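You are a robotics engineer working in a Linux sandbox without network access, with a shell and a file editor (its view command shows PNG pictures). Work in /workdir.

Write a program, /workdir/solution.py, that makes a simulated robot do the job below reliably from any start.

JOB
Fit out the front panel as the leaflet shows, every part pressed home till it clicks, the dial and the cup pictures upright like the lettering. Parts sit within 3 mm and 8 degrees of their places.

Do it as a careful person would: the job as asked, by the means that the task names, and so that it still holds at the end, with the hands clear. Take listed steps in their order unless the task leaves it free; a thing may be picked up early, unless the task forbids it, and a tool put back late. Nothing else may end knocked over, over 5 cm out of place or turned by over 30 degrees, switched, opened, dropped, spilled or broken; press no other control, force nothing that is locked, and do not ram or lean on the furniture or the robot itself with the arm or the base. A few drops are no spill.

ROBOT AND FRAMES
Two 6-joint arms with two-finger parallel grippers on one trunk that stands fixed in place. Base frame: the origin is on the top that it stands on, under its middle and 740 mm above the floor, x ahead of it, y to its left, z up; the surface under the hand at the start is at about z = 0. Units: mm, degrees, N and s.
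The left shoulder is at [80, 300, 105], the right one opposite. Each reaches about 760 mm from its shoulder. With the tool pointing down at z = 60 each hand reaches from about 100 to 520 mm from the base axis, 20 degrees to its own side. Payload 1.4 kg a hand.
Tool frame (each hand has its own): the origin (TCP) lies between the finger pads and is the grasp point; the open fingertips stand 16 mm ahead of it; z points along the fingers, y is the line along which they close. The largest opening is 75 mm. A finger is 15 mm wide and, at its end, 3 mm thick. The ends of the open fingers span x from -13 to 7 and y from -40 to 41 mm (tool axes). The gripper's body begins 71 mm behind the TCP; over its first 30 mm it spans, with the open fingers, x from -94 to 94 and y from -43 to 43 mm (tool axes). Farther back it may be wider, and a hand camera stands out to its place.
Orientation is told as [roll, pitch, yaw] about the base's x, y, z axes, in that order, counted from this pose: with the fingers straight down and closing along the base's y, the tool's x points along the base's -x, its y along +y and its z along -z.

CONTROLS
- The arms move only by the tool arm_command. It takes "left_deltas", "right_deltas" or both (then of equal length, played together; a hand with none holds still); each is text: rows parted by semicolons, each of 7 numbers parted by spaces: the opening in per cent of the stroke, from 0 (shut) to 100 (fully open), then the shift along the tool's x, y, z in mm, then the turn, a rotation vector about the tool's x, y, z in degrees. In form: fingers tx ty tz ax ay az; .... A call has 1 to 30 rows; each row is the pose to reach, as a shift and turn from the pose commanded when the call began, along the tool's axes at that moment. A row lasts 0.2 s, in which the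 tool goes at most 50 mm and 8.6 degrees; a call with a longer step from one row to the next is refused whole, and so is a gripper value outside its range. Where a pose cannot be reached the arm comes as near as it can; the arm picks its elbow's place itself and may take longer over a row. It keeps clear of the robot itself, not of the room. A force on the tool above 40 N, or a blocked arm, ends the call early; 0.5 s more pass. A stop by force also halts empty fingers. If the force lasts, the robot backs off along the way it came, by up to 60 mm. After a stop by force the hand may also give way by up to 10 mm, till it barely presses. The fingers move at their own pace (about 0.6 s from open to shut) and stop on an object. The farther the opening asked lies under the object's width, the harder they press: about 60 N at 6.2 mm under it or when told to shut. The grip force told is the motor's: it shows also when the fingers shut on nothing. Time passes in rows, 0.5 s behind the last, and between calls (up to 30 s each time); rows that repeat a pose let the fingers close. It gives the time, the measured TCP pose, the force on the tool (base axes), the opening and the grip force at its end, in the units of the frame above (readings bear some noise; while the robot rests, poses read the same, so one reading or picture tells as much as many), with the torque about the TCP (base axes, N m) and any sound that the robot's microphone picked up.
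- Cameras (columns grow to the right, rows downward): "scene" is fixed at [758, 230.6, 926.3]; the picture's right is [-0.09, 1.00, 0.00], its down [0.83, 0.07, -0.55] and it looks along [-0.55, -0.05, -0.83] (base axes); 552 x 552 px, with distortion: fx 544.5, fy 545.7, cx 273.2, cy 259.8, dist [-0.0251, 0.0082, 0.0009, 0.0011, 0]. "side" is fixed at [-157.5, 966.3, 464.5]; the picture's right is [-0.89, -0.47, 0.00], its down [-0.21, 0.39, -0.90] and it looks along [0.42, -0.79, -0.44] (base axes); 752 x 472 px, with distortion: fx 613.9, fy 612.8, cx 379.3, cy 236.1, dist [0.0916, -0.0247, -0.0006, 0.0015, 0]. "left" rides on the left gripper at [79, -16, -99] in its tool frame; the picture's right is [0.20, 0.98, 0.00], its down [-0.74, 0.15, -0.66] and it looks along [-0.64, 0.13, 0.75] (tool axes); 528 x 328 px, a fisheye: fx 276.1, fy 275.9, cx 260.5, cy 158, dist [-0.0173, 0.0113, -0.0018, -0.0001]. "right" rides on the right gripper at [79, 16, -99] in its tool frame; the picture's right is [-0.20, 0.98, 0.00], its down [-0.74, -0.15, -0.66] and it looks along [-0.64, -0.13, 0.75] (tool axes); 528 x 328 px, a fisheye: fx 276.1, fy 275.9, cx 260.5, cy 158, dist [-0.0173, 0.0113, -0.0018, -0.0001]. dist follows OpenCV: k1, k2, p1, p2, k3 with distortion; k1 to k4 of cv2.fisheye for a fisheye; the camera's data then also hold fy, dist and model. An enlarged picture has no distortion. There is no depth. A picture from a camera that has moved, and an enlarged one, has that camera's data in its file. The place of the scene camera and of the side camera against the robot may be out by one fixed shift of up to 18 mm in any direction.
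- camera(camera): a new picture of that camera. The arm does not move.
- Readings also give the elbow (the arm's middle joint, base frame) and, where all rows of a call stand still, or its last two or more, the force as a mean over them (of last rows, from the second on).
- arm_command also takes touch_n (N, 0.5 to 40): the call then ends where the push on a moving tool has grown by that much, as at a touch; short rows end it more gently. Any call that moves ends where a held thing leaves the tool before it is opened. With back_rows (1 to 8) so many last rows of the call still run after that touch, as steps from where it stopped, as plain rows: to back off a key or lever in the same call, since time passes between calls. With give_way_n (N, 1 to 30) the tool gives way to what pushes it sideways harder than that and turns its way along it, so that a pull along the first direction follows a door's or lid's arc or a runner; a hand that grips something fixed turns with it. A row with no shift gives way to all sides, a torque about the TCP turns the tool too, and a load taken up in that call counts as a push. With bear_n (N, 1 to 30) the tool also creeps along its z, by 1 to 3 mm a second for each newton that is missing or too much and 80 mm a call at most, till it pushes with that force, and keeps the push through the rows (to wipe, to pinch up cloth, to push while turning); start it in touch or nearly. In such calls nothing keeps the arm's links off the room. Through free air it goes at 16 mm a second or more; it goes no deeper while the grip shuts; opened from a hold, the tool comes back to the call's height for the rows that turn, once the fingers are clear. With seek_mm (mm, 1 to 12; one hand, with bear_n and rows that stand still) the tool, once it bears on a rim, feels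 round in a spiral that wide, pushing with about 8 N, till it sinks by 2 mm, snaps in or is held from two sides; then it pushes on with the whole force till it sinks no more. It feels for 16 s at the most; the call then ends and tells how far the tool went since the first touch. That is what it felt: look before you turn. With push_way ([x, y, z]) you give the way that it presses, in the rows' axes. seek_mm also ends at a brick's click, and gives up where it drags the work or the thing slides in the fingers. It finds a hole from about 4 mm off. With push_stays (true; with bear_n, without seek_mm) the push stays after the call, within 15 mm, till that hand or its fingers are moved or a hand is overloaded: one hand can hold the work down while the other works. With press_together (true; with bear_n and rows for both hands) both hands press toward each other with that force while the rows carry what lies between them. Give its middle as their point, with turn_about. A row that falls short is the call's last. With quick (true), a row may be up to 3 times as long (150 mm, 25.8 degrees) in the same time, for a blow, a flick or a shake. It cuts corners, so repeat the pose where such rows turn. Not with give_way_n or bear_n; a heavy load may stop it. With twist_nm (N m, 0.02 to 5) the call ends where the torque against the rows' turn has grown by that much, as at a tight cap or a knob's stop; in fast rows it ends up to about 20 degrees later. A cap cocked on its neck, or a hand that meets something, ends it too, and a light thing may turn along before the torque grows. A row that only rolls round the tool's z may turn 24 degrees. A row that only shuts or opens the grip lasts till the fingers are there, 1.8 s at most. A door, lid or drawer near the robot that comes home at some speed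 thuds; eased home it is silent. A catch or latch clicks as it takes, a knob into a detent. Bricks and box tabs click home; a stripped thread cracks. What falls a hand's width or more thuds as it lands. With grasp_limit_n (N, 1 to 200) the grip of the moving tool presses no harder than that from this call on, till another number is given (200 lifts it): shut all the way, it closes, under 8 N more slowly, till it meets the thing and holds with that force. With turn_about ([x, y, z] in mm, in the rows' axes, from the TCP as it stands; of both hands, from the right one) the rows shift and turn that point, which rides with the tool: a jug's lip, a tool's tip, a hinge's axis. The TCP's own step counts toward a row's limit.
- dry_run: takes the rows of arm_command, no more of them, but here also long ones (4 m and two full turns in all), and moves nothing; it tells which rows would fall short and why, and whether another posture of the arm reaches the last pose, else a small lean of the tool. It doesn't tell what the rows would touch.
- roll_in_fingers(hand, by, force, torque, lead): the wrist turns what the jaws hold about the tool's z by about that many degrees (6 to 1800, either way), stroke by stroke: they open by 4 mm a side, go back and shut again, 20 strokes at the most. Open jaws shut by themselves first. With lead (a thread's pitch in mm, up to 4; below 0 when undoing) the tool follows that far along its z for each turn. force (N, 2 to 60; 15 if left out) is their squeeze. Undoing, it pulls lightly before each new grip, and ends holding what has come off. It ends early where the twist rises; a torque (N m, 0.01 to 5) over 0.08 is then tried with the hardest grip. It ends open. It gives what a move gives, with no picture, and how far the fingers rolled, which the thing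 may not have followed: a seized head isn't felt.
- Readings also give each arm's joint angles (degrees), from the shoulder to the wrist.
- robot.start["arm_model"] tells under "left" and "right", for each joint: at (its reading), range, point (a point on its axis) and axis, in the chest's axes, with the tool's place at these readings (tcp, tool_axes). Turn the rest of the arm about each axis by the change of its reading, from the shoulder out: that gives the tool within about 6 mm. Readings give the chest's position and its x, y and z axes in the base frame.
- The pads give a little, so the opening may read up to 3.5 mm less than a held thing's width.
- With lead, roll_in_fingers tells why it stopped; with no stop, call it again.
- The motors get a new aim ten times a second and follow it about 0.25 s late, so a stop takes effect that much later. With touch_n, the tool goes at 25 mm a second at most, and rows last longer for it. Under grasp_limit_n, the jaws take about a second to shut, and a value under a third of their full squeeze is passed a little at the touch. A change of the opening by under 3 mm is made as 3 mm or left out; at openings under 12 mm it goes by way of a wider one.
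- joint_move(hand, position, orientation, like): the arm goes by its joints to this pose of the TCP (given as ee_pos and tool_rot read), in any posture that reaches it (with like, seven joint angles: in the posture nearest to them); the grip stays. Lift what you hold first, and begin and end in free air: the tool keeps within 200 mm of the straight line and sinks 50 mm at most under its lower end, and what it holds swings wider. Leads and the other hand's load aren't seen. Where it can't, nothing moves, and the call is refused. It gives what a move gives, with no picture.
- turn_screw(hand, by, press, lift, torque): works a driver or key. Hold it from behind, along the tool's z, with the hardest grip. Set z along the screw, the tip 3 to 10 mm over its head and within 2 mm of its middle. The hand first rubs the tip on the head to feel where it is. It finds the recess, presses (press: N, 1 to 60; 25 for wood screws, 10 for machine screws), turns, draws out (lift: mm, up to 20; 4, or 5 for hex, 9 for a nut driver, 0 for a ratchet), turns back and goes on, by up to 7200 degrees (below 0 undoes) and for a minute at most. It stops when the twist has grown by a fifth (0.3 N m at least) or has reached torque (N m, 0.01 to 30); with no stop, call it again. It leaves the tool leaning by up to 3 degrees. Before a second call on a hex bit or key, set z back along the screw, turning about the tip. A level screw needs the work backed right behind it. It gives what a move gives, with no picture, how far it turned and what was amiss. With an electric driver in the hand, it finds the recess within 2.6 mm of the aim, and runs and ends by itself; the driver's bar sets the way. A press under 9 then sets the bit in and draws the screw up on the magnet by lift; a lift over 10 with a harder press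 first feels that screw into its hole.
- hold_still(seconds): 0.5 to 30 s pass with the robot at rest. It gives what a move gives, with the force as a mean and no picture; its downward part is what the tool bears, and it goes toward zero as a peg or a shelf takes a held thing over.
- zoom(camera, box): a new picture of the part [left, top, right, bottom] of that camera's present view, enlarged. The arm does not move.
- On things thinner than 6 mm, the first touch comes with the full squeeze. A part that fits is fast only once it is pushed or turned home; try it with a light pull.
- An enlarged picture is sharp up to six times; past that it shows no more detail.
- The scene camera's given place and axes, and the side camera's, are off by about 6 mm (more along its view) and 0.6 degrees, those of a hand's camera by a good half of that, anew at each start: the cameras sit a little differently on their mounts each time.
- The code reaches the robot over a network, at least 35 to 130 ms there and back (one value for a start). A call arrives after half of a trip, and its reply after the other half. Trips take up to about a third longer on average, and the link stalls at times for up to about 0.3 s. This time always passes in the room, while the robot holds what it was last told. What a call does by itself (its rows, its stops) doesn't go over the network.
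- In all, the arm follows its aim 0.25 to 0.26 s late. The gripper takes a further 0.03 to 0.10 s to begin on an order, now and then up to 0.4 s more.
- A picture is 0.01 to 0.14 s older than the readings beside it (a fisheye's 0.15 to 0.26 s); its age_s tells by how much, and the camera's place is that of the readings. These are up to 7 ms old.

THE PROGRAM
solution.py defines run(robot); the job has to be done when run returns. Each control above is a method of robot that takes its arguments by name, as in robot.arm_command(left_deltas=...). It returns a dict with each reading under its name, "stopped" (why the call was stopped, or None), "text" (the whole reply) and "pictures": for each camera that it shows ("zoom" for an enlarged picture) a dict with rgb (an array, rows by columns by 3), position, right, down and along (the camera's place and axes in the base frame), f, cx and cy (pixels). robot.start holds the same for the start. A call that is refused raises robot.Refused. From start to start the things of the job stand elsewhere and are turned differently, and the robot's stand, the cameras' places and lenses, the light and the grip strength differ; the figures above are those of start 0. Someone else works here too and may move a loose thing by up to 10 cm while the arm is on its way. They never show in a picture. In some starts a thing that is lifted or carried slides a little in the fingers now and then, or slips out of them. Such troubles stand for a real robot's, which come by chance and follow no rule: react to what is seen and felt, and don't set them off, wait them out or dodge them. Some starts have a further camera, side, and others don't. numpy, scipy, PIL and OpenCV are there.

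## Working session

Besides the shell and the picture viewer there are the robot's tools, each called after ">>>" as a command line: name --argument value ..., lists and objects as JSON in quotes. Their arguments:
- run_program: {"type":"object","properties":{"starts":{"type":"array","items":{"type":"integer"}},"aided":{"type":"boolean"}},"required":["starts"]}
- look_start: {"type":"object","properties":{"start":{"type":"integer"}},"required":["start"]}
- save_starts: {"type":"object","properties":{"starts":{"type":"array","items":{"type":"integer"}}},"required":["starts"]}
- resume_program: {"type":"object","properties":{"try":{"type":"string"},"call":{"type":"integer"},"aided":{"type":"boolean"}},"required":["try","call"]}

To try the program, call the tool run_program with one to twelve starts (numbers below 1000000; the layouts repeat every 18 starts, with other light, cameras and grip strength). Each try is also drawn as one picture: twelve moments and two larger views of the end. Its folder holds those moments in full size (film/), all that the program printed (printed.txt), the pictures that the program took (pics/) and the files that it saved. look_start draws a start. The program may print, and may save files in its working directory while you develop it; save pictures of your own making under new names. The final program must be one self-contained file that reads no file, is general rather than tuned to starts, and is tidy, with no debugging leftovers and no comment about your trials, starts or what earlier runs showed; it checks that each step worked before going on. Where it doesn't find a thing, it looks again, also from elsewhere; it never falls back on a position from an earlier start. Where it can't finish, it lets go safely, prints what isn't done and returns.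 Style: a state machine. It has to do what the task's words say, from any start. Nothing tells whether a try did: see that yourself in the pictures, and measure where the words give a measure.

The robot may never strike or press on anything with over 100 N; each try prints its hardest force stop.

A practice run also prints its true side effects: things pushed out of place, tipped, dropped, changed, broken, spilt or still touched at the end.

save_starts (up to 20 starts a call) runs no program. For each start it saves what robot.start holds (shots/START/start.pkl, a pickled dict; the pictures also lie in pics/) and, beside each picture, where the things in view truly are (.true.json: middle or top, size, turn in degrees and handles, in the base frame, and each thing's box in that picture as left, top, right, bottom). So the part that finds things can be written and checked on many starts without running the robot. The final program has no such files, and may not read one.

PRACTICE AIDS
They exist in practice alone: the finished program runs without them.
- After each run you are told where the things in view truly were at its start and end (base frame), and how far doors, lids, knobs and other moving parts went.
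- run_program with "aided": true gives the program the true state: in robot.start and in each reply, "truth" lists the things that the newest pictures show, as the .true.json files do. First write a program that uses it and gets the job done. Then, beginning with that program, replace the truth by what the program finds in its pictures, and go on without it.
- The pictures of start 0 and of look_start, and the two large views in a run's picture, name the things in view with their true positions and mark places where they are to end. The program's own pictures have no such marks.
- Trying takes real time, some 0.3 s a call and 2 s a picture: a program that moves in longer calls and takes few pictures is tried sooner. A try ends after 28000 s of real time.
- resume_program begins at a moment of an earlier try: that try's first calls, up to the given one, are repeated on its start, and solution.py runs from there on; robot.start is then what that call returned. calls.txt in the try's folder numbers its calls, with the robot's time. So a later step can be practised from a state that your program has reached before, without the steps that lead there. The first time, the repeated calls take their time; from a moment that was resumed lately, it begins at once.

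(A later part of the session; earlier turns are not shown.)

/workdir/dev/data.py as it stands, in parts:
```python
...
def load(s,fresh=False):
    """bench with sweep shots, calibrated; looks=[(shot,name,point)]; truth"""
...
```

```bash
cd /workdir && cut -c1-175 runs/016_start14/debug.txt | sed 's/  */ /g; s/\[ /[/g' | awk 'NR<=62 || NR>165' | head -190
```

```text
0 == survey t 0.00
56 panel True [217.1 -27.1 276. ]
74 == take_stock t 96.80
76 sight water knob [184. -362. 14.] s0.90 a0.68 q0.53 sh1.0 [195.7 -375.2 14.2] up [0. -0. 1.] flat True v1
79 sight steam knob [198. 320. 14.] s0.96 a0.83 q0.69 sh1.0 [208.3 325.9 13.2] up [0. 0. 1.] flat True v2
81 sight rocker [370. 276. 14.] s0.25 a0.34 q0.08 sh1.0 [367.6 276.7 19.3] up [-0. 0. 1.] flat False v3
84 sight rocker [482. -282. 14.] s0.88 a0.92 q0.68 sh1.0 [498.5 -288.4 10.5] up [1. -0. 0.1] flat True v4
86 sight green lens [466. -208. 14.] s0.94 a0.94 q0.70 sh1.0 [477.1 -214.1 7.5] up [1. -0.2 0.2] flat True v5
88 sight orange lens [494. -154. 14.] s0.95 a0.88 q0.67 sh1.0 [501.7 -141.3 5.6] up [1. -0.2 0.2] flat True v6
90 sight gauge [358. -90. 26.] s0.89 a0.84 q0.69 sh1.0 [364.8 -131.6 24.8] up [-0. -0. 1.] flat True v7
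90 sight red cap [370. 276. 14.] s0.99 a0.91 q0.71 sh1.0 [371.8 275.6 16.5] up [0. 0. 1.] flat True v8
93 sight blue cap [390. 166. 14.] s0.77 a0.76 q0.49 sh1.0 [391.5 163.6 16.1] up [0. -0. 1.] flat True v9
95 sight green cap [436. 222. 14.] s0.83 a0.83 q0.58 sh1.0 [435.5 218.2 16.9] up [-0.1 0. 1. ] flat False v10
97 sight yellow cap [262. 260. 14.] s0.86 a0.88 q0.62 sh1.0 [267.8 259.8 8.5] up [0. 0. 1.] flat True v11
97 sight white cap [358. -90. 26.] s0.29 a1.00 q0.22 sh1.0 [339.8 -105.4 8.5] up [-0. -0. -1.] flat True v12
99 sight white cap [339.8 -105.4 8.5] s0.29 a1.00 q0.21 sh1.0 [337.5 -99. 8.6] up [0. 0. -1.] flat True v13
101 sight white cap [346. -160. 26.] s0.31 a0.99 q0.22 sh1.0 [348.8 -171.6 9. ] up [-0. -0. -1.] flat True v14
103 sight white cap [368. -30. 26.] s0.39 a1.00 q0.31 sh1.0 [397.7 -12.3 16.7] up [0. -0. -1.] flat True v15
105 sight white cap [356. 164. 14.] s0.27 a0.99 q0.21 sh1.0 [363.6 160.3 16.5] up [0. 0. -1.] flat True v16
107 sight white cap [430. 170. 14.] s0.27 a0.99 q0.21 sh1.0 [436.1 185.1 16.5] up [-0. 0. -1.] flat True v17
109 sight white cap [434. 268. 14.] s0.39 a1.00 q0.31 sh1.0 [437.4 260.2 16.5] up [0. -0. -1.] flat True v18
111 sight white cap [494. 168. 14.] s0.95 a0.95 q0.73 sh1.0 [499.7 164.2 6.8] up [0. 0. 1.] flat True v19
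111 == next_part t 190.80
111 == approach white cap t 190.80
111 pick left tilt 4.30 y 0.00 [498.3 161.3 23.6] open 36.00
114 again [501.3 165.2 7.4] moved [1.6 1. 0.6 -0.1 0.3 -0.3] v20
114 pick left tilt 4.10 y -0.00 [500. 162.3 24.2] open 36.00
114 == grasp white cap left t 204.50
115 settle [0.3 1.7 -0.1 0.4 0.1 -0.2]
119 settle [0.1 1.2 1.8 -0. -0.1 0.1]
122 hold True s0.96 a0.96 q0.74 sh0.9 w 20.80 off [0.8 -0.1 0.5 0. -0.2 -0.3] at [4. -0.1 15.8] v21
122 == carry white cap left t 217.20
122 plan seat tilt 4.17 [204. 39.6 58.3] rel 0.17
123 == align white cap left t 220.80
124 measure p0.97/273 s0.89 a0.90 q0.64 sh0.9 foot [-2.7 -1.6 23.9] rot [-0.4 1.2 0.6] at [4.1 -0.2 15.6] cal [0.7 -0.9 0.8] v22
126 settle [0.4 0. -0.3 -0.2 0. -0.3]
127 measure p0.97/292 s0.91 a0.93 q0.67 sh0.9 foot [1.2 0.2 11. ] rot [0.4 -0.7 0.3] at [4.2 -0.2 15.6] cal [0.2 -0.5 0.6] v23
127 == insert white cap left t 224.60
127 height 10.96
128 height 6.78
128 height 6.78
130 ## heard: snap
130 press 12 F [1.1 -1.4 18.8] enc [-0.1 -1.9 -0. ] clicks 1 w 20.80 heard: snap
135 == check white cap left t 237.00
136 measure p0.97/257 cal [0.7 -0.5 0.8] v24
136 seated s0.92 a0.95 q0.72 sh0.9 [0.3 1.1 0.9 0.1] [-0.1 0.3 1.1] clicked True v25
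136 == next_part white cap left t 237.00
136 == approach yellow cap left t 237.00
136 pick left tilt 0.27 y -0.00 [267.5 257.8 25.5] open 36.00
138 again [269.3 260.2 9.1] moved [1.5 0.4 0.6 -0. -0.1 0.2] v26
138 pick left tilt 0.20 y -0.00 [269. 258.2 26.1] open 36.00
138 == grasp yellow cap left t 241.20
139 settle [-0.8 0.2 -1.9 0.1 0.3 0.3]
140 settle [-0.5 -0.5 -1.4 0. 0.2 -0.1]
143 hold True s0.92 a0.94 q0.70 sh0.9 w 20.80 off [0.5 0.1 -0.2 0.3 -0.2 -0.1] at [1.9 0.1 18.2] v27
143 == carry yellow cap left t 247.50
143 plan seat tilt 0.34 [214.3 9.4 61. ] rel 0.00
144 == align yellow cap left t 251.80
145 measure p0.98/276 s0.89 a0.93 q0.66 sh0.9 foot [-0.3 0.5 29.7] rot [-0.6 -0.2 -0.8] at [2. 0.1 18.3] cal [-1.5 -0.7 -0.7] v28
150 settle [0.6 0.6 0.2 0.1 0.1 1. ]
151 measure p0.99/286 s0.89 a0.93 q0.66 sh0.9 foot [1.4 -0.4 10. ] rot [0.4 -0.8 -0.9] at [2. 0. 18.3] cal [-1.3 -0.6 -0.3] v29
155 settle [-0.6 -0. 0.6 -0.1 0.4 0.8]
273 settle [-0.4 -0.6 0.5 0.1 0.1 -0.1]
274 measure p0.94/179 s0.80 a0.92 q0.68 sh1.0 foot [-1.5 -0.1 25.3] rot [0.3 0.3 0.3] at [4.2 -0.1 25.1] cal [-1.2 0.9 1.4] v59
274 == insert gauge right t 468.10
274 height 25.27
275 height 19.07
275 height 19.07
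277 press 12 F [0.5 2.1 16.8] enc [1. -1.4 -2.7] clicks 0 w 51.20
278 ## heard: snap
278 press 19 F [0. 0. 23.] enc [0.9 -2.1 -4.8] clicks 1 w 51.20 heard: snap
283 == check gauge right t 483.80
284 measure p0.99/169 cal [-2.2 1.2 0.8] v60
284 seated s0.86 a0.96 q0.76 sh0.3 [0.2 -0.8 0.9 0.1] [-0.1 -0.1 -0.8] clicked True v61
286 measure p0.96/248 cal [-1. 2.1 1.3] v62
286 seated s0.92 a1.00 q0.84 sh0.3 [0.7 -0.5 0.8 0.1] [-0.6 -0.4 -0.5] clicked True v63
288 measure p0.94/198 cal [-1.1 2.2 0.4] v64
288 seated s0.93 a1.00 q0.85 sh0.0 [0.7 0.2 2.2 0. ] [0.5 0.5 0.2] clicked True v65
288 == seek gauge right t 490.90
290 sight gauge [199.6 99.3 29.8] s0.28 a0.84 q0.22 sh1.0 [185.5 111.1 47. ] up [-0. -0. 1.] flat True v66
291 sight gauge [199.6 99.3 29.8] s0.53 a0.95 q0.45 sh0.6 [305.3 15.5 77.3] up [0.6 -0.8 0.2] flat True v67
293 sight gauge [305.3 15.5 77.3] s0.12 a0.82 q0.09 sh1.0 [344.4 -6. 18.4] up [-0. 0. 1.] flat True v68
295 sight gauge [199.6 99.3 29.8] s0.13 a0.94 q0.11 sh1.0 [183.1 89.8 51.2] up [0. -0. 1.] flat True v69
296 sight gauge [199.6 99.3 29.8] s0.14 a0.97 q0.13 sh1.0 [184.6 80.1 51. ] up [-0. 0. 1.] flat True v70
298 sight gauge [199.6 99.3 29.8] s0.26 a0.65 q0.15 sh1.0 [197.3 109.7 52.6] up [-0. -0. 1.] flat True v71
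299 sight gauge [199.6 99.3 29.8] s0.06 a1.00 q0.05 sh0.2 [375.9 71.6 25.8] up [1. 0. 0.2] flat True v72
354 sight gauge [374. -76. 26.] s0.26 a0.95 q0.23 sh1.0 [363.7 -41.5 25.5] up [-0. -0. 1.] flat True v73
356 sight gauge [368. -30. 26.] s0.35 a0.95 q0.31 sh1.0 [365.7 -29.9 26. ] up [-0. -0. 1.] flat True v74
358 sight gauge [538. -506. 26.] s0.08 a0.09 q0.01 sh1.0 [581.7 -512.6 30.1] up [1. 0. 0.2] flat False v75
360 !! Blocked out of reach
360 == recover gauge right t 603.60
361 !! Blocked out of reach
361 == recover gauge right t 604.40
362 !! Blocked out of reach
362 == recover gauge right t 605.20
363 !! Blocked out of reach
363 == recover gauge right t 606.00
364 !! Blocked out of reach
364 == recover gauge right t 606.70
365 !! Blocked out of reach
365 == recover gauge right t 607.50
366 !! Blocked out of reach
366 == recover gauge right t 608.30
367 !! Blocked out of reach
367 == recover gauge right t 609.10
368 !! Blocked out of reach
368 == recover gauge right t 609.80
369 !! Blocked out of reach
369 == recover gauge right t 610.60
370 !! Blocked out of reach
370 == recover gauge right t 611.40
371 !! Blocked out of reach
371 == recover gauge right t 612.20
372 !! Blocked out of reach
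372 == recover gauge right t 613.00
372 == finish gauge right t 613.00
```

```bash
cd /workdir && cat > dev/lg <<'E'
#!/bin/sh
# lg RUN PATTERN [FROM TO]
sed 's/  */ /g; s/\[ /[/g' /workdir/runs/$1/debug.txt | awk -v a=${3:-0} -v b=${4:-99999} '$1>=a && $1<=b' | grep -E "$2" | cut -c1-${W:-170}
E
chmod +x dev/lg; for s in 0 5; do dev/lg 016_start$s 'press|height|lower|!!|== (insert|seek|set_down|mistrust)|seated' 0 330 | awk '!(/height/ && prev==$0){print} {prev=$0}' | head -60; done; python3 - <<'E'
import pickle
x=pickle.load(open('/workdir/runs/016_start14/log.pkl','rb'))
for n in (358,359,360):
    name,k,r=x['log'][n]; print(name,str(k)[:200],[l for l in r['text'].splitlines() if 'reach' in l or 'joint' in l or 'ee_pos' in l])
E
```

```text
122 == insert white cap left t 220.60
122 height 10.61
123 height 2.39
125 press 12 F [1.1 0.8 16.6] enc [-0.1 -0.4 0.2] clicks 1 w 18.90 heard: snap
131 seated s0.96 a0.98 q0.76 sh0.9 [0.1 0.6 0.7 0.4] [0.1 -0. 0.6] clicked True v25
148 == insert yellow cap left t 261.70
148 height 10.11
149 height 2.05
151 press 12 F [0.1 0.6 16.2] enc [0.8 -1. -0.4] clicks 1 w 19.00
152 press 19 F [0.8 -1.9 21.9] enc [0.3 -2.6 -3.5] clicks 2 w 19.00 heard: snap
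158 seated s0.87 a0.90 q0.65 sh0.9 [0.4 0.9 1.6 0.4] [-0.4 0.1 0.9] clicked True v32
175 == insert green cap left t 307.00
175 height 11.23
176 height 0.95
178 press 12 F [1.4 0.6 16.9] enc [-1.3 -0.9 -2.4] clicks 3 w 18.90 heard: snap
184 seated s0.88 a0.89 q0.66 sh0.9 [0.5 -0.3 1.9 0.1] [-0.4 -0.2 -0.3] clicked True v38
205 == insert blue cap left t 353.40
205 height 9.87
206 height 2.43
208 press 12 F [2.2 -1.5 17.5] enc [0.5 -1.2 -0.1] clicks 4 w 18.90 heard: snap
214 seated s0.86 a0.80 q0.58 sh0.9 [0.2 0.3 1.2 0.2] [-0.2 0.1 0.3] clicked True v46
228 == insert red cap left t 391.60
228 height 9.74
229 height 1.55
231 press 12 F [-0.2 0.5 16.1] enc [-0.5 -0.3 -0.2] clicks 4 w 19.00
232 press 19 F [0. -1.6 23.8] enc [-1.2 -1.5 -2.3] clicks 5 w 19.00 heard: snap
238 seated s0.98 a0.93 q0.73 sh0.9 [0.2 0.4 1.3 0.5] [-0.1 0.2 0.4] clicked True v52
250 == set_down gauge left t 447.30
259 == seek gauge left t 466.90
282 == insert gauge left t 509.60
282 height 26.22
283 height 18.91
285 press 12 F [0.1 0.7 13.2] enc [-1. -0.2 -1.3] clicks 5 w 52.70
286 press 19 F [0.3 0.8 19.7] enc [-1.3 -0.3 -2.8] clicks 6 w 52.70 heard: snap
292 seated s0.90 a0.98 q0.80 sh0.3 [0.1 -1. 0.8 0.2] [-0.1 0.1 -1. ] clicked True v65
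294 seated s0.92 a0.99 q0.83 sh0.3 [0.6 -0.3 0.9 0.4] [-0.2 -0.5 -0.3] clicked True v67
296 seated s0.91 a0.98 q0.82 sh0.3 [0.2 -0.8 0.8 0.1] [0. 0.2 -0.8] clicked True v69
296 == seek gauge left t 533.50
137 == insert white cap left t 268.90
137 height 10.93
138 height 2.60
140 press 12 F [0.5 -0.6 19.1] enc [-0.4 -0.4 -0.8] clicks 1 w 20.90 heard: snap
146 seated s0.87 a0.95 q0.67 sh0.9 [0.7 1.7 0.7 0. ] [0. -0.7 1.7] clicked True v29
176 == insert yellow cap right t 339.20
176 height 10.18
177 height 8.75
179 press 12 F [-0.8 -0.2 21.7] enc [-1.1 -0.1 6.5] clicks 0 w 20.90
180 press 19 F [0. 1.6 27.4] enc [2.1 -0.7 1.2] clicks 0 w 20.90
181 press 26 F [-1.6 0.9 32.7] enc [2.8 -2.1 -1.1] clicks 0 w 20.90
183 height 7.48
184 height 7.45
184 lower 0.52
201 == insert yellow cap right t 379.80
201 height 12.29
202 height 6.24
204 press 12 F [1.3 3.1 17.7] enc [0.8 -1.7 -0.3] clicks 1 w 20.90 heard: snap
210 seated s0.72 a0.86 q0.50 sh0.9 [0.3 0.8 0.7 1.5] [-0.2 -0.3 0.8] clicked True v43
233 == insert green cap left t 436.80
233 height 8.26
234 height 7.58
236 press 12 F [1.5 -4.6 17.5] enc [-0.6 -1.6 -1. ] clicks 2 w 18.90 heard: snap
242 seated s0.91 a0.87 q0.66 sh0.9 [0.3 0.2 1.3 0.1] [-0.2 0.2 0.2] clicked True v50
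262 == insert blue cap right t 487.00
262 height 10.12
263 height 9.18
265 press 12 F [-0.5 -0.3 23. ] enc [-0.1 -0.1 7.1] clicks 1 w 18.90
266 press 19 F [0.1 0.6 27.6] enc [1.3 -1.9 2.6] clicks 1 w 18.90
267 press 26 F [-0.2 0.2 34.3] enc [1.4 -2. 1.7] clicks 1 w 18.90
269 height 8.92
270 height 8.94
270 lower 1.57
282 == insert blue cap right t 518.30
282 height 11.03
283 height 2.71
285 press 12 F [1.4 1. 18.5] enc [0.6 -1.5 -0.5] clicks 2 w 18.90 heard: snap
291 seated s0.83 a0.72 q0.51 sh0.9 [0.3 0.7 2.3 0.3] [0.2 0.2 0.7] clicked True v62
314 == insert red cap left t 575.70
314 height 11.58
315 height 6.41
317 press 12 F [1.3 -1.8 17.6] enc [-1.6 -0.4 -2. ] clicks 3 w 19.10 heard: snap
323 seated s0.87 a0.90 q0.62 sh0.9 [0.6 1.9 1.4 0.3] [-0.6 0.1 1.9] clicked True v69
arm_command {'right_deltas': '100.000 15.401 -12.719 -1.941 0.519 -1.721 -4.514; 100.000 42.863 -37.565 1.012 2.080 -3.354 -11.612; 100.000 67.323 -64.363 3.081 3.639 -4.866 -18.753; 100.000 88.612 -92.718 4.208  ['left_ee_pos: [25.0, 499.7, 169.1]', 'left_joint angles: [-100.0, -13.4, 0.0, 105.4, 78.4, 90.0, -0.2]', 'right_ee_pos: [245.2, -179.8, 176.0]', 'right_joint angles: [25.5, -12.2, 0.0, 103.3, 78.1, 88.3, 32.8]', "right joints allow a turn about the tool's z of: [90.0, -160.0]"]
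arm_command {'right_deltas': '100.000 -2.264 20.639 0.956 -2.049 0.112 -7.583; 100.000 -2.674 42.206 2.235 -4.136 0.185 -15.165; 100.000 -1.084 64.567 3.795 -6.267 0.214 -22.744; 100.000 2.644 87.566 5.587 -8.448 ['left_ee_pos: [24.9, 499.7, 169.1]', 'left_joint angles: [-100.0, -13.4, 0.0, 105.4, 78.3, 90.0, -0.2]', 'right_ee_pos: [64.7, 155.7, 153.1]', 'right_joint angles: [85.9, 26.4, 0.0, 67.3, 60.2, 73.9, -25.3]', 'right hand out of reach, approached as far as the arm can: row 16 (row 16: the arm would meet the other arm; short by 23.0 mm and 5.0 degrees)', "right joints allow a turn about the tool's z of: [0.0, -90.0]"]
arm_command {'right_deltas': '100.000 -7.545 0.588 -12.951 0.000 0.000 0.000; 100.000 -15.091 1.176 -25.902 0.000 0.000 0.000'} ['left_ee_pos: [25.0, 499.7, 169.1]', 'left_joint angles: [-100.0, -13.4, 0.0, 105.4, 78.3, 90.0, -0.2]', 'right_ee_pos: [65.3, 157.9, 156.3]', 'right_joint angles: [85.9, 26.5, 0.0, 66.7, 60.2, 73.9, -25.8]', 'right hand out of reach, approached as far as the arm can: row 1 (row 1: the arm would meet the other arm; short by 14.0 mm and 0.0 degrees)', "right joints allow a turn about the tool's z of: [0.0, -90.0]"]
```

```bash
cd /workdir && dev/lg 016_start5 'pick|again|hold|plan|measure|settle' 146 201; echo; dev/lg 016_start5 'pick|again|hold|plan|measure' 242 282; dev/lg 016_start0 'pick|again|hold|plan|sight|bare' 238 282
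```

```text
146 measure p0.97/273 cal [-1.8 -0.5 0.1] v28
146 pick right tilt 12.02 y -0.00 [480.6 -78.9 23.9] open 36.00
150 again [480.4 -83. 7.6] moved [-0.3 -5.7 0.8 0.1 0. -1.2] v30
150 pick right tilt 12.09 y -0.00 [480.3 -84.6 24.6] open 36.00
153 settle [-0.7 -0. -1.8 -0.1 0.4 0.7]
157 settle [0.3 0.8 1.2 0.6 -0.4 -0.3]
160 hold True s0.68 a0.66 q0.36 sh0.9 w 20.90 off [-0.6 0.1 0.3 0.7 -1.8 -0.2] at [0.3 0.1 16.3] v31
160 plan seat tilt 9.60 [264.6 -23.1 58.9] rel 0.44
162 measure p0.80/292 s0.63 a0.87 q0.43 sh0.9 foot [2.9 0.1 25.3] rot [-2.6 -0.2 -0.1] at [0.8 0.2 16.2] cal [-0.7 1.3 0.1] v32
165 settle [-0.2 0.2 0.8 -0.1 -0.2 0. ]
166 measure p0.77/299 s0.78 a0.89 q0.56 sh0.9 foot [-1.4 0.3 9.7] rot [-1.9 0.7 0.1] at [0.7 0.2 16.4] cal [-0.7 0.4 0.1] v33
170 settle [0.1 -0.5 1. -0. -2.3 -1.2]
171 measure p0.77/298 s0.78 a0.88 q0.55 sh0.9 foot [-0.8 0.4 9.9] rot [-2. 0.5 1. ] at [0.7 0.1 16.5] cal [-0.9 0.7 -0.1] v34
175 settle [-0.4 -0.3 0.6 -0. -2.4 -0.8]
176 measure p0.77/300 s0.79 a0.90 q0.56 sh0.9 foot [-1.2 0.5 10.2] rot [-1.9 0.6 0.9] at [0.7 0.2 16.5] cal [-0.7 0.5 -0.2] v35
183 measure p0.77/296 s0.77 a0.83 q0.50 sh0.9 foot [-0.8 1.1 7.5] rot [4.1 0.2 0.2] at [0. 0.1 16.2] cal [-0.4 0.4 -0.3] v36
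184 measure p0.78/296 s0.78 a0.87 q0.53 sh0.9 foot [-0.8 1.2 7.5] rot [4.3 0.2 0.3] at [-0. 0.1 16.3] cal [-0.4 0.4 -0.3] v37
186 measure p0.79/309 s0.81 a0.86 q0.55 sh0.9 foot [-2.2 2.9 13.2] rot [3.8 0.7 1. ] at [-0.4 0. 16.9] cal [-0.2 0. 0. ] v38
190 settle [-0.2 0.8 1. 0.8 2.6 0.8]
191 measure p0.79/301 s0.81 a0.90 q0.57 sh0.9 foot [0.5 0.4 9.7] rot [2.2 -0.2 -0.7] at [-0.5 0.1 17. ] cal [-0.1 0.3 0. ] v39
195 settle [-0.2 0.8 0.4 0.8 1.7 0.9]
196 measure p0.79/302 s0.81 a0.89 q0.57 sh0.9 foot [0.1 0.6 10. ] rot [2.2 -0.1 -0.9] at [-0.5 0.1 17. ] cal [-0.1 0.3 0.3] v40
200 settle [-0.1 0.4 -1.3 0.4 1.8 0.6]
201 measure p0.80/306 s0.81 a0.89 q0.57 sh0.9 foot [-0.2 0.7 12.3] rot [2.4 0.2 -0.5] at [-0.5 0. 17. ] cal [-0.4 0.4 0.1] v41

242 measure p0.97/262 cal [-0.5 -0.8 2.5] v49
242 pick right tilt 8.01 y -0.00 [508.6 -184.3 23.8] open 34.00
247 again [507.8 -187.5 7.4] moved [-1. -3.6 0.7 -0.1 0.3 -0.3] v51
247 pick right tilt 11.87 y 0.00 [507.3 -189. 24.4] open 34.00
252 hold True s0.66 a0.72 q0.39 sh0.9 w 18.60 off [-0.2 0.2 0.6 0.4 -2.3 0. ] at [1.1 0.2 17.9] v52
252 plan seat tilt 9.57 [265.1 -86.5 60.6] rel 0.00
254 measure p0.81/241 s0.74 a0.68 q0.42 sh0.9 foot [3.3 0.2 23.5] rot [-1.1 -3. -0. ] at [1.6 0.2 17.8] cal [0. 0.3 0.9] v53
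259 measure p0.77/229 s0.74 a0.67 q0.41 sh0.9 foot [-1.7 0.4 11.4] rot [0.5 0.9 0.6] at [1.5 0.2 17.8] cal [-0. -0.5 -0.1] v54
262 measure p0.75/234 s0.74 a0.66 q0.41 sh0.9 foot [-0.9 0.3 10.1] rot [0.4 0.4 -0.6] at [1.5 0.2 17.8] cal [0.3 -0.7 -0.1] v55
269 measure p0.73/232 s0.74 a0.65 q0.40 sh0.9 foot [-2. 1.2 8.9] rot [0.6 2.3 -0.3] at [1.2 0.2 17.8] cal [0.3 -0.6 -0.2] v56
270 measure p0.73/232 s0.75 a0.66 q0.41 sh0.9 foot [-2. 1.2 9. ] rot [0.6 2.3 -0.2] at [1.2 0.2 17.8] cal [0.3 -0.6 -0.2] v57
272 measure p0.72/241 s0.79 a0.68 q0.44 sh0.9 foot [-4. 1.7 10.3] rot [0.5 2.1 -0.6] at [-0.1 0.1 19.7] cal [0.1 -0.6 -0.1] v58
277 measure p0.77/226 s0.79 a0.68 q0.44 sh0.9 foot [0.1 0.2 10.4] rot [0.2 1.2 0.5] at [-0.1 0.1 19.7] cal [0.3 -0.5 0. ] v59
282 measure p0.78/226 s0.79 a0.68 q0.45 sh0.9 foot [0. 0.5 11. ] rot [0.4 1.3 0.7] at [-0. 0.1 19.7] cal [0.2 -0.2 0.1] v60
238 pick left tilt 32.29 y 0.01 [475.9 -77.5 45.7] open 68.00
240 sight gauge [478.8 -80.5 22.8] s0.72 a0.92 q0.61 sh1.0 [477.3 -81.6 21.3] up [-0. 0. 1.] flat True v53
240 again [477.3 -81.6 21.3] moved [-1.4 -1.1 -1.5 -0.7 0.4 -0.5] v54
240 pick left tilt 32.47 y -0.01 [473.9 -79. 44.2] open 68.00
249 hold False None w 51.20 off [0. 0. 0. 0. 0. 0.] at [8.6 0. 21.2] v55
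249 plan stop tilt 31.72 [322.7 -43.3 40. ] rel 0.00
251 hold False None w 51.20 off [0. 0. 0. 0. 0. 0.] at [8.6 0. 21.2] v56
251 bare True
261 sight gauge [319.9 -46.9 20.7] s0.90 a0.86 q0.71 sh1.0 [321.6 -45.2 17.6] up [-0. 0. 1.] flat True v57
261 pick left tilt 0.90 y -0.00 [320.2 -46.1 41.1] open 68.00
263 sight gauge [321.6 -45.2 17.6] s0.90 a0.83 q0.68 sh1.0 [321.3 -44.8 17.1] up [-0. 0. 1.] flat True v58
263 again [321.3 -44.8 17.1] moved [-0.3 0.4 -0.5 0.1 0.1 0. ] v59
263 pick left tilt 1.01 y -0.01 [320. -45.7 40.6] open 68.00
268 hold True s0.87 a0.85 q0.68 sh1.0 w 52.70 off [-0.1 0.1 0.1 -0.1 -0.4 0.2] at [1.8 0.1 24.2] v60
268 plan seat tilt 0.41 [263.2 321.6 53.6] rel 0.00
```

```bash
cd /workdir && wc -l src/*.py
```

```text
   101 src/a_geom.py
   103 src/b_kin.py
    36 src/c_camera.py
   170 src/d_shape.py
   127 src/e_models.py
   185 src/f_fit.py
   247 src/g_arm.py
   116 src/h_parts.py
    98 src/i_terrain.py
   208 src/j_plan.py
   141 src/k_survey.py
   211 src/l_sight.py
   246 src/m_bench.py
   350 src/n_job.py
  2339 total
```

```bash
cd /workdir && cat src/n_job.py
```

```text
# --------------------------------------------------------------------------- the state machine
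def backed_off(T, mm):
    """A pose of the hand lifted as steeply as it can be between its fingers."""
    return shift(*unit(EZ - T[:3, 1] * T[2, 1]) * mm) @ T


class Job:
    """Each state takes one step, checks it, and returns the next state; the last one returns None."""
    PUSHES = (12, 19, 26, 33)
    HOVER, DIP = 4.0, 6.0

    def __init__(self, robot):
        self.robot, self.bench = robot, Bench(robot)
        self.part = self.arm = self.hold = self.planner = self.goal = self.seat = None
        self.release, self.tries, self.shunned = 0.0, collections.Counter(), []

    def run(self):
        state = self.survey
        while state:
            try:
                state = state()
            except (Blocked, self.robot.Refused):
                state = self.recover

    def again(self, what, most):
        """Counts a try at something for the present part; tells whether it is still allowed."""
        self.tries[what] += 1
        return self.tries[what] <= most

    # ----- finding everything
    def survey(self):
        bench = self.bench
        for arm in bench.arms:
            arm.anchor()
            arm.follow([tucked(0), bench.parked(arm)])
            for azimuth in (70, 40, 10):
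                if arm.find_fingers():
                    break
                arm.follow([tucked(azimuth * arm.side)])
        for offset in (0, 15, -15):
            bench.sweep(offset)
            if bench.find_panel():
                bench.map_ground()
                for arm in bench.arms:
                    bench.calibrate(arm)
                bench.map_ground()
                return self.take_stock
        return self.finish

    def take_stock(self):
        """Finds the parts, those first that can't be taken for others."""
        parts = self.bench.parts
        for part in parts[::-1]:
            if part.pose is None:
                part.pose = self.bench.visit_spots(part, 9)
        knobs = parts[-2:]
        if all(knob.pose is not None for knob in knobs):
            ways = (knobs[0].pose - knobs[1].pose)[:3, 3], (self.bench.seat(knobs[0]) - self.bench.seat(knobs[1]))[:3, 3]
            if ways[0] @ ways[1] < 0:
                knobs[0].pose, knobs[1].pose = knobs[1].pose, knobs[0].pose
        self.bench.map_ground()
        return self.next_part

    def next_part(self):
        self.part = next((part for part in self.bench.parts if not part.home), None)
        self.tries.clear()
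        self.shunned = []
        return self.finish if self.part is None else self.seek if self.part.pose is None else self.approach

    def seek(self):
        """Looks for the part around its last place, then all over the bench."""
        bench, part = self.bench, self.part
        last, part.pose = part.pose, None
        if last is not None:
            part.pose = bench.look_around(part, last[:3, 3])
        while part.pose is None and self.again("sweep", 3):
            bench.sweep(17 - 11 * self.tries["sweep"] % 30)
            bench.map_ground()
            part.pose = bench.visit_spots(part, 10 * self.tries["sweep"])
        return self.finish if part.pose is None else self.approach

    # ----- taking a part up
    def plan(self):
        bench, part = self.bench, self.part
        self.planner = Planner(part, bench.seat(part), {arm: bench.terrain(arm, part) for arm in bench.arms}, bench.free_spots(part))

    def approach(self):
        """Brings the open hand over the part and finds it anew from there."""
        bench, part = self.bench, self.part
        if not self.again("approach", 24):
            return self.finish
        self.plan()
        choice = self.planner.pick(part.pose, self.shunned)
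        for _ in range(3):
            if choice is None:
                return self.seek if self.again("no grip", 2) else self.finish
            self.arm, self.goal, self.arm.opening = choice
            bench.travel(self.arm, self.arm.angles_for(backed_off(self.goal, LIFT)))
            found = bench.sight_again(self.arm.look(part.pose[:3, 3], 120), part)
            if found is None:
                return self.seek
            part.pose = found
            choice = self.planner.pick(found, self.shunned, self.goal)
            if choice and choice[0] is self.arm and np.less(apart(choice[1], self.goal), (12, 20)).all():
                _, self.goal, self.arm.opening = choice
                return self.grasp
        return self.approach

    def grasp(self):
        arm, part = self.arm, self.part
        self.shunned.append((arm, self.goal))
        arm.line(backed_off(self.goal, 22))
        arm.settle(backed_off(self.goal, 22), FINGERTIP, 2.0, 2)
        arm.line(self.goal, 8.0)
        arm.settle(self.goal, FINGERTIP, 1.3, 3)
        hold, opening = Hold(arm, part), arm.opening
        arm.grip(0)
        part.handled = True
        if not hold.firm:
            arm.grip(opening)
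            arm.line(backed_off(arm.tool(), LIFT))
            return self.seek
        self.hold, arm.load, arm.point = hold, part.weight, hold.local[:3, 3]
        arm.line(raised(arm.tool(), LIFT))
        if not hold.firm:
            return self.recover
        self.shunned.pop()
        hold.see(arm.look(hold.pose[:3, 3], 120))
        self.tries["miss"] = self.tries["carry"] = 0
        return self.carry

    def carry(self):
        """Takes the part over its seat, or over a free spot where it needs another grip."""
        bench, arm, part, hold = self.bench, self.arm, self.part, self.hold
        may_seat = hold.sighting is not None and hold.sighting.sure and self.again("carry", 5) and self.tries["miss"] < 6
        choice = self.planner.carry(arm, inv(hold.local), hold.width, may_seat)
        if choice is None:
            self.goal = pose(arm.tool()[:3, :3], part.pose[:3, 3] + 3 * EZ) @ shift(*-hold.local[:3, 3])
            self.shunned.append((arm, self.goal))
            choice = "stop", self.goal, 0.0
        kind, self.goal, self.release = choice
        bench.travel(arm, arm.angles_for(raised(self.goal, part.entry + 22 if kind == "seat" else LIFT)), part, hold.local[:3, 3])
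        return self.recover if not hold.firm else self.align if kind == "seat" else self.set_down

    def set_down(self):
        bench, arm, part, hold = self.bench, self.arm, self.part, self.hold
        point = (self.goal @ hold.local)[:3, 3]
        shot = arm.look(point, 170)
        before = hold.local
        hold.see(shot)
        if not bench.bare(shot, point, [hold.screen()]) and self.again("spot", 3):
            bench.taken.append(point)
            self.plan()
            return self.carry
        if not np.less(apart(before, hold.local), (3, 8)).all() and self.again("slid", 4):
            return self.carry
        arm.line(raised(self.goal, 8))
        arm.line(self.goal, 4.0)
        arm.settle(self.goal, hold.local[:3, 3], 1.5, 2)
        self.let_go(PICK_SPARE)
        return self.seek

    def let_go(self, spare):
        arm, hold = self.arm, self.hold
        self.part.pose, self.hold, arm.load = hold.pose, None, 0.0
        arm.command([arm.lead(arm.q, 0)] * 2)
        arm.grip(arm.width + spare + 1)
        arm.line(backed_off(arm.tool(), 12), 5.0)
        arm.line(raised(arm.tool(), LIFT - 12))

    # ----- fitting it
    def measure(self, learn=False):
        """Finds the seat, and the part if it is held, in one picture; tells whether both were seen."""
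        bench, arm, part, hold = self.bench, self.arm, self.part, self.hold
        shot = arm.look(bench.seat(part)[:3, 3] + 10 * EZ, 170)
        screens = bench.screens(shot, part)
        seen = hold is None or hold.see(shot, [*screens, (PANEL, inv(shot.pose) @ bench.calibration.panel(), -1.0)])
        fit = bench.calibration.fit(shot, screens + [hold.screen() if hold else (part.shape, inv(shot.pose) @ part.pose, 2.0)])
        if learn and not arm.load:
            bench.calibration.update(shot, fit)
        self.seat = shot.pose @ fit.T @ part.seat if fit.support > 0.6 and fit.count > 25 else None
        return shot if seen and self.seat is not None else None

    def hand_for(self, height):
        """The pose of the hand with the part at this height over its seat."""
        return raised(self.part.seated(self.hold.pose, self.seat), height) @ inv(self.hold.local)

    def dipped(self, q, mm):
        """These angles with the hand lowered by the shoulder alone, which leaves the other joints at rest in their friction."""
        return q + np.eye(6)[1] * mm / -self.arm.kin.jacobian(q, self.hold.foot)[2, 1]

    def align(self):
        """Brings the part close over its seat, till a picture shows it in line."""
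        arm, part, hold = self.arm, self.part, self.hold
        for k in range(8):
            before = hold.local
            if not self.measure(k == 0):
                return self.find_panel if self.seat is None else self.mistrust
            if not np.less(apart(before, hold.local), (3, 8)).all():
                arm.line(raised(arm.tool(), 15 * (k > 0)))
                return self.carry
            entry = arm.angles_for(self.hand_for(part.entry))
            if np.isnan(entry).any():
                return self.mistrust
            hover = arm.tool(self.dipped(entry, -self.HOVER))
            miss = offset_from(hover @ shift(*hold.foot), arm.tool() @ shift(*hold.foot))
            if k and math.hypot(*miss[:2]) < 0.45 + 0.15 * k and abs(miss[2]) < 2.5 and np.linalg.norm(miss[3:]) < 1.8 + 0.3 * k:
                return self.insert
            if np.linalg.norm(miss[:3]) > 6:
                arm.line(hover, 8.0)
            arm.settle(hover, hold.foot, 0.45, 4, (1.0, 1.0, 0.3, 0.3, 0.3, 0.4))
        return self.insert

    def mistrust(self):
        self.hold.sighting = None
        self.arm.line(raised(self.arm.tool(), 20))
        self.hold.see(self.arm.look(self.hold.pose[:3, 3], 120))
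        self.tries["carry"] += 1
        return self.carry

    def height(self):
        return (inv(self.seat) @ self.hold.pose)[2, 3]

    def insert(self):
        """Dips the part into its seat and pushes it home as far as the fingers can go along."""
        arm, part, hold = self.arm, self.part, self.hold
        hover = arm.q
        arm.follow([self.dipped(hover, self.height() - part.entry + self.DIP)], 2.0)
        if self.height() < part.entry - 2.5 or part.entry < 10:
            arm.point, clicks = hold.local[:3, 3], arm.clicks
            arm.line(self.hand_for(max(self.release, min(4.0, self.height()))), 4.0)
            push = self.push(arm.angles_for(self.hand_for(self.release)), self.PUSHES if self.release < 2.5 else (4,))
            part.clicked = arm.clicks > clicks
            arm.relax(push)
            if part.clicked or not self.measure() or self.height() < max(part.entry - 2.5, 0):
                self.let_go(SEAT_SPARE)
                return self.check
        if self.measure():
            hold.lower(float(np.clip(0.7 * (self.height() - part.entry), -2.5, 2.5)))
        arm.follow([self.dipped(hover, -2.0)], 4.0)
        return self.align if self.again("miss", 5) else self.mistrust

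    def push(self, q, forces):
        """Pushes down harder step by step till something clicks; returns the last force."""
        arm, clicks, last = self.arm, self.arm.clicks, 0
        for force in forces:
            arm.press(q, force, last)
            last = force
            if arm.clicks > clicks or np.linalg.norm(arm.reply[arm.hand + "_contact_force"]) > 32:
                break
        return last

    def check(self):
        """Looks how the part sits on the panel."""
        bench, part = self.bench, self.part
        for k in range(3):
            if k:
                self.arm = bench.view(bench.seat(part)[:3, 3], used=[(self.arm.tool() @ self.arm.mount)[:3, 3]])
            shot = self.measure()
            sighting = shot and bench.sight_seated(shot, part, self.seat)
            if sighting and sighting.sure:
                break
        else:
            part.clicked = False
            return self.seek
        part.pose = sighting.pose
        beside, above, tilted, turned = part.misfit(part.pose, self.seat)
        if part.clicked and beside < 3.5 and above < 4 and max(tilted, turned) < 8:
            part.home = True
            return self.next_part
        if beside < 5 and above < part.entry - 1 and tilted < 22 and turned < 8 and self.again("press", 4):
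            return self.press
        part.clicked = False
        return self.approach

    def press(self):
        """Presses the part home with the shut fingers."""
        bench, part = self.bench, self.part
        top = apply(bench.seat(part), EZ * part.top)
        cost, T, arm = min(((*pressing_pose(arm, bench.terrain(arm, part), top), arm) for arm in bench.arms),
                           key=lambda x: x[0] + 2 * (x[2] is not self.arm))
        if not np.isfinite(cost):
            return self.approach
        self.arm, above, arm.opening = arm, part.misfit(part.pose, self.seat)[1], 0.0
        bench.travel(arm, arm.angles_for(raised(T, above + 22)))
        if not self.measure():
            return self.find_panel
        T = shift(*apply(self.seat, EZ * part.top) - top) @ T
        arm.line(raised(T, above + 4), 8.0)
        arm.settle(raised(T, above + 4), FINGERTIP, 0.8, 3, (1.0, 1.0, 0.3, 0.2, 0.2, 0.1))
        arm.line(raised(T, min(above, 3.0)), 3.0)
        arm.point, clicks = FINGERTIP, arm.clicks
        push = self.push(arm.angles_for(T), self.PUSHES)
        part.clicked = part.clicked or arm.clicks > clicks
        arm.relax(push)
        arm.line(raised(T, 12), 6.0)
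        arm.opening = OPEN
        arm.line(raised(T, 40))
        return self.check

    # ----- troubles
    def find_panel(self):
        """Looks for the panel again from higher up, then all round."""
        bench, arm = self.bench, self.arm
        if not self.again("panel", 3):
            return self.finish
        arm.line(raised(arm.tool(), 25))
        bench.calibration.loosen(10)
        if bench.see_panel(arm.look(bench.seat(self.part)[:3, 3], 400)):
            self.plan()
            return self.carry if self.hold else self.check
        if self.hold:
            self.hold.sighting = None
            return self.carry
        bench.sweep(0)
        return self.check if bench.find_panel() else self.finish

    def recover(self):
        """After a stop or a lost part: lifts the hand clear and goes on from what is still known."""
        bench = self.bench
        if not self.again("trouble", 12):
            return self.finish if self.tries["trouble"] < 16 else None
        if self.hold and not self.hold.firm:
            self.part.pose, self.hold, self.arm.load = self.hold.pose, None, 0.0
        for arm in bench.arms:
            if not arm.anchored or arm is self.arm:
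                arm.command([raised(arm.aim, 15), raised(arm.aim, 30)])
                arm.anchor()
        if self.part is None:
            return self.take_stock if bench.ground else self.survey
        if self.hold:
            self.hold.see(self.arm.look(self.hold.pose[:3, 3], 120))
            return self.carry
        return self.seek

    def finish(self):
        """Puts down what is held, brings the hands clear, and tells what isn't done."""
        if self.hold and self.again("put away", 2):
            self.hold.sighting, self.tries["approach"] = None, 99
            return self.carry
        for arm in self.bench.arms if self.bench.ground else ():
            arm.opening = OPEN
            self.bench.travel(arm, self.bench.parked(arm))
        undone = [part.name for part in self.bench.parts if not part.home]
        print("Not fitted: " + ", ".join(undone) if undone else "All parts are fitted.")
        return None


def run(robot):
    Job(robot).run()
```

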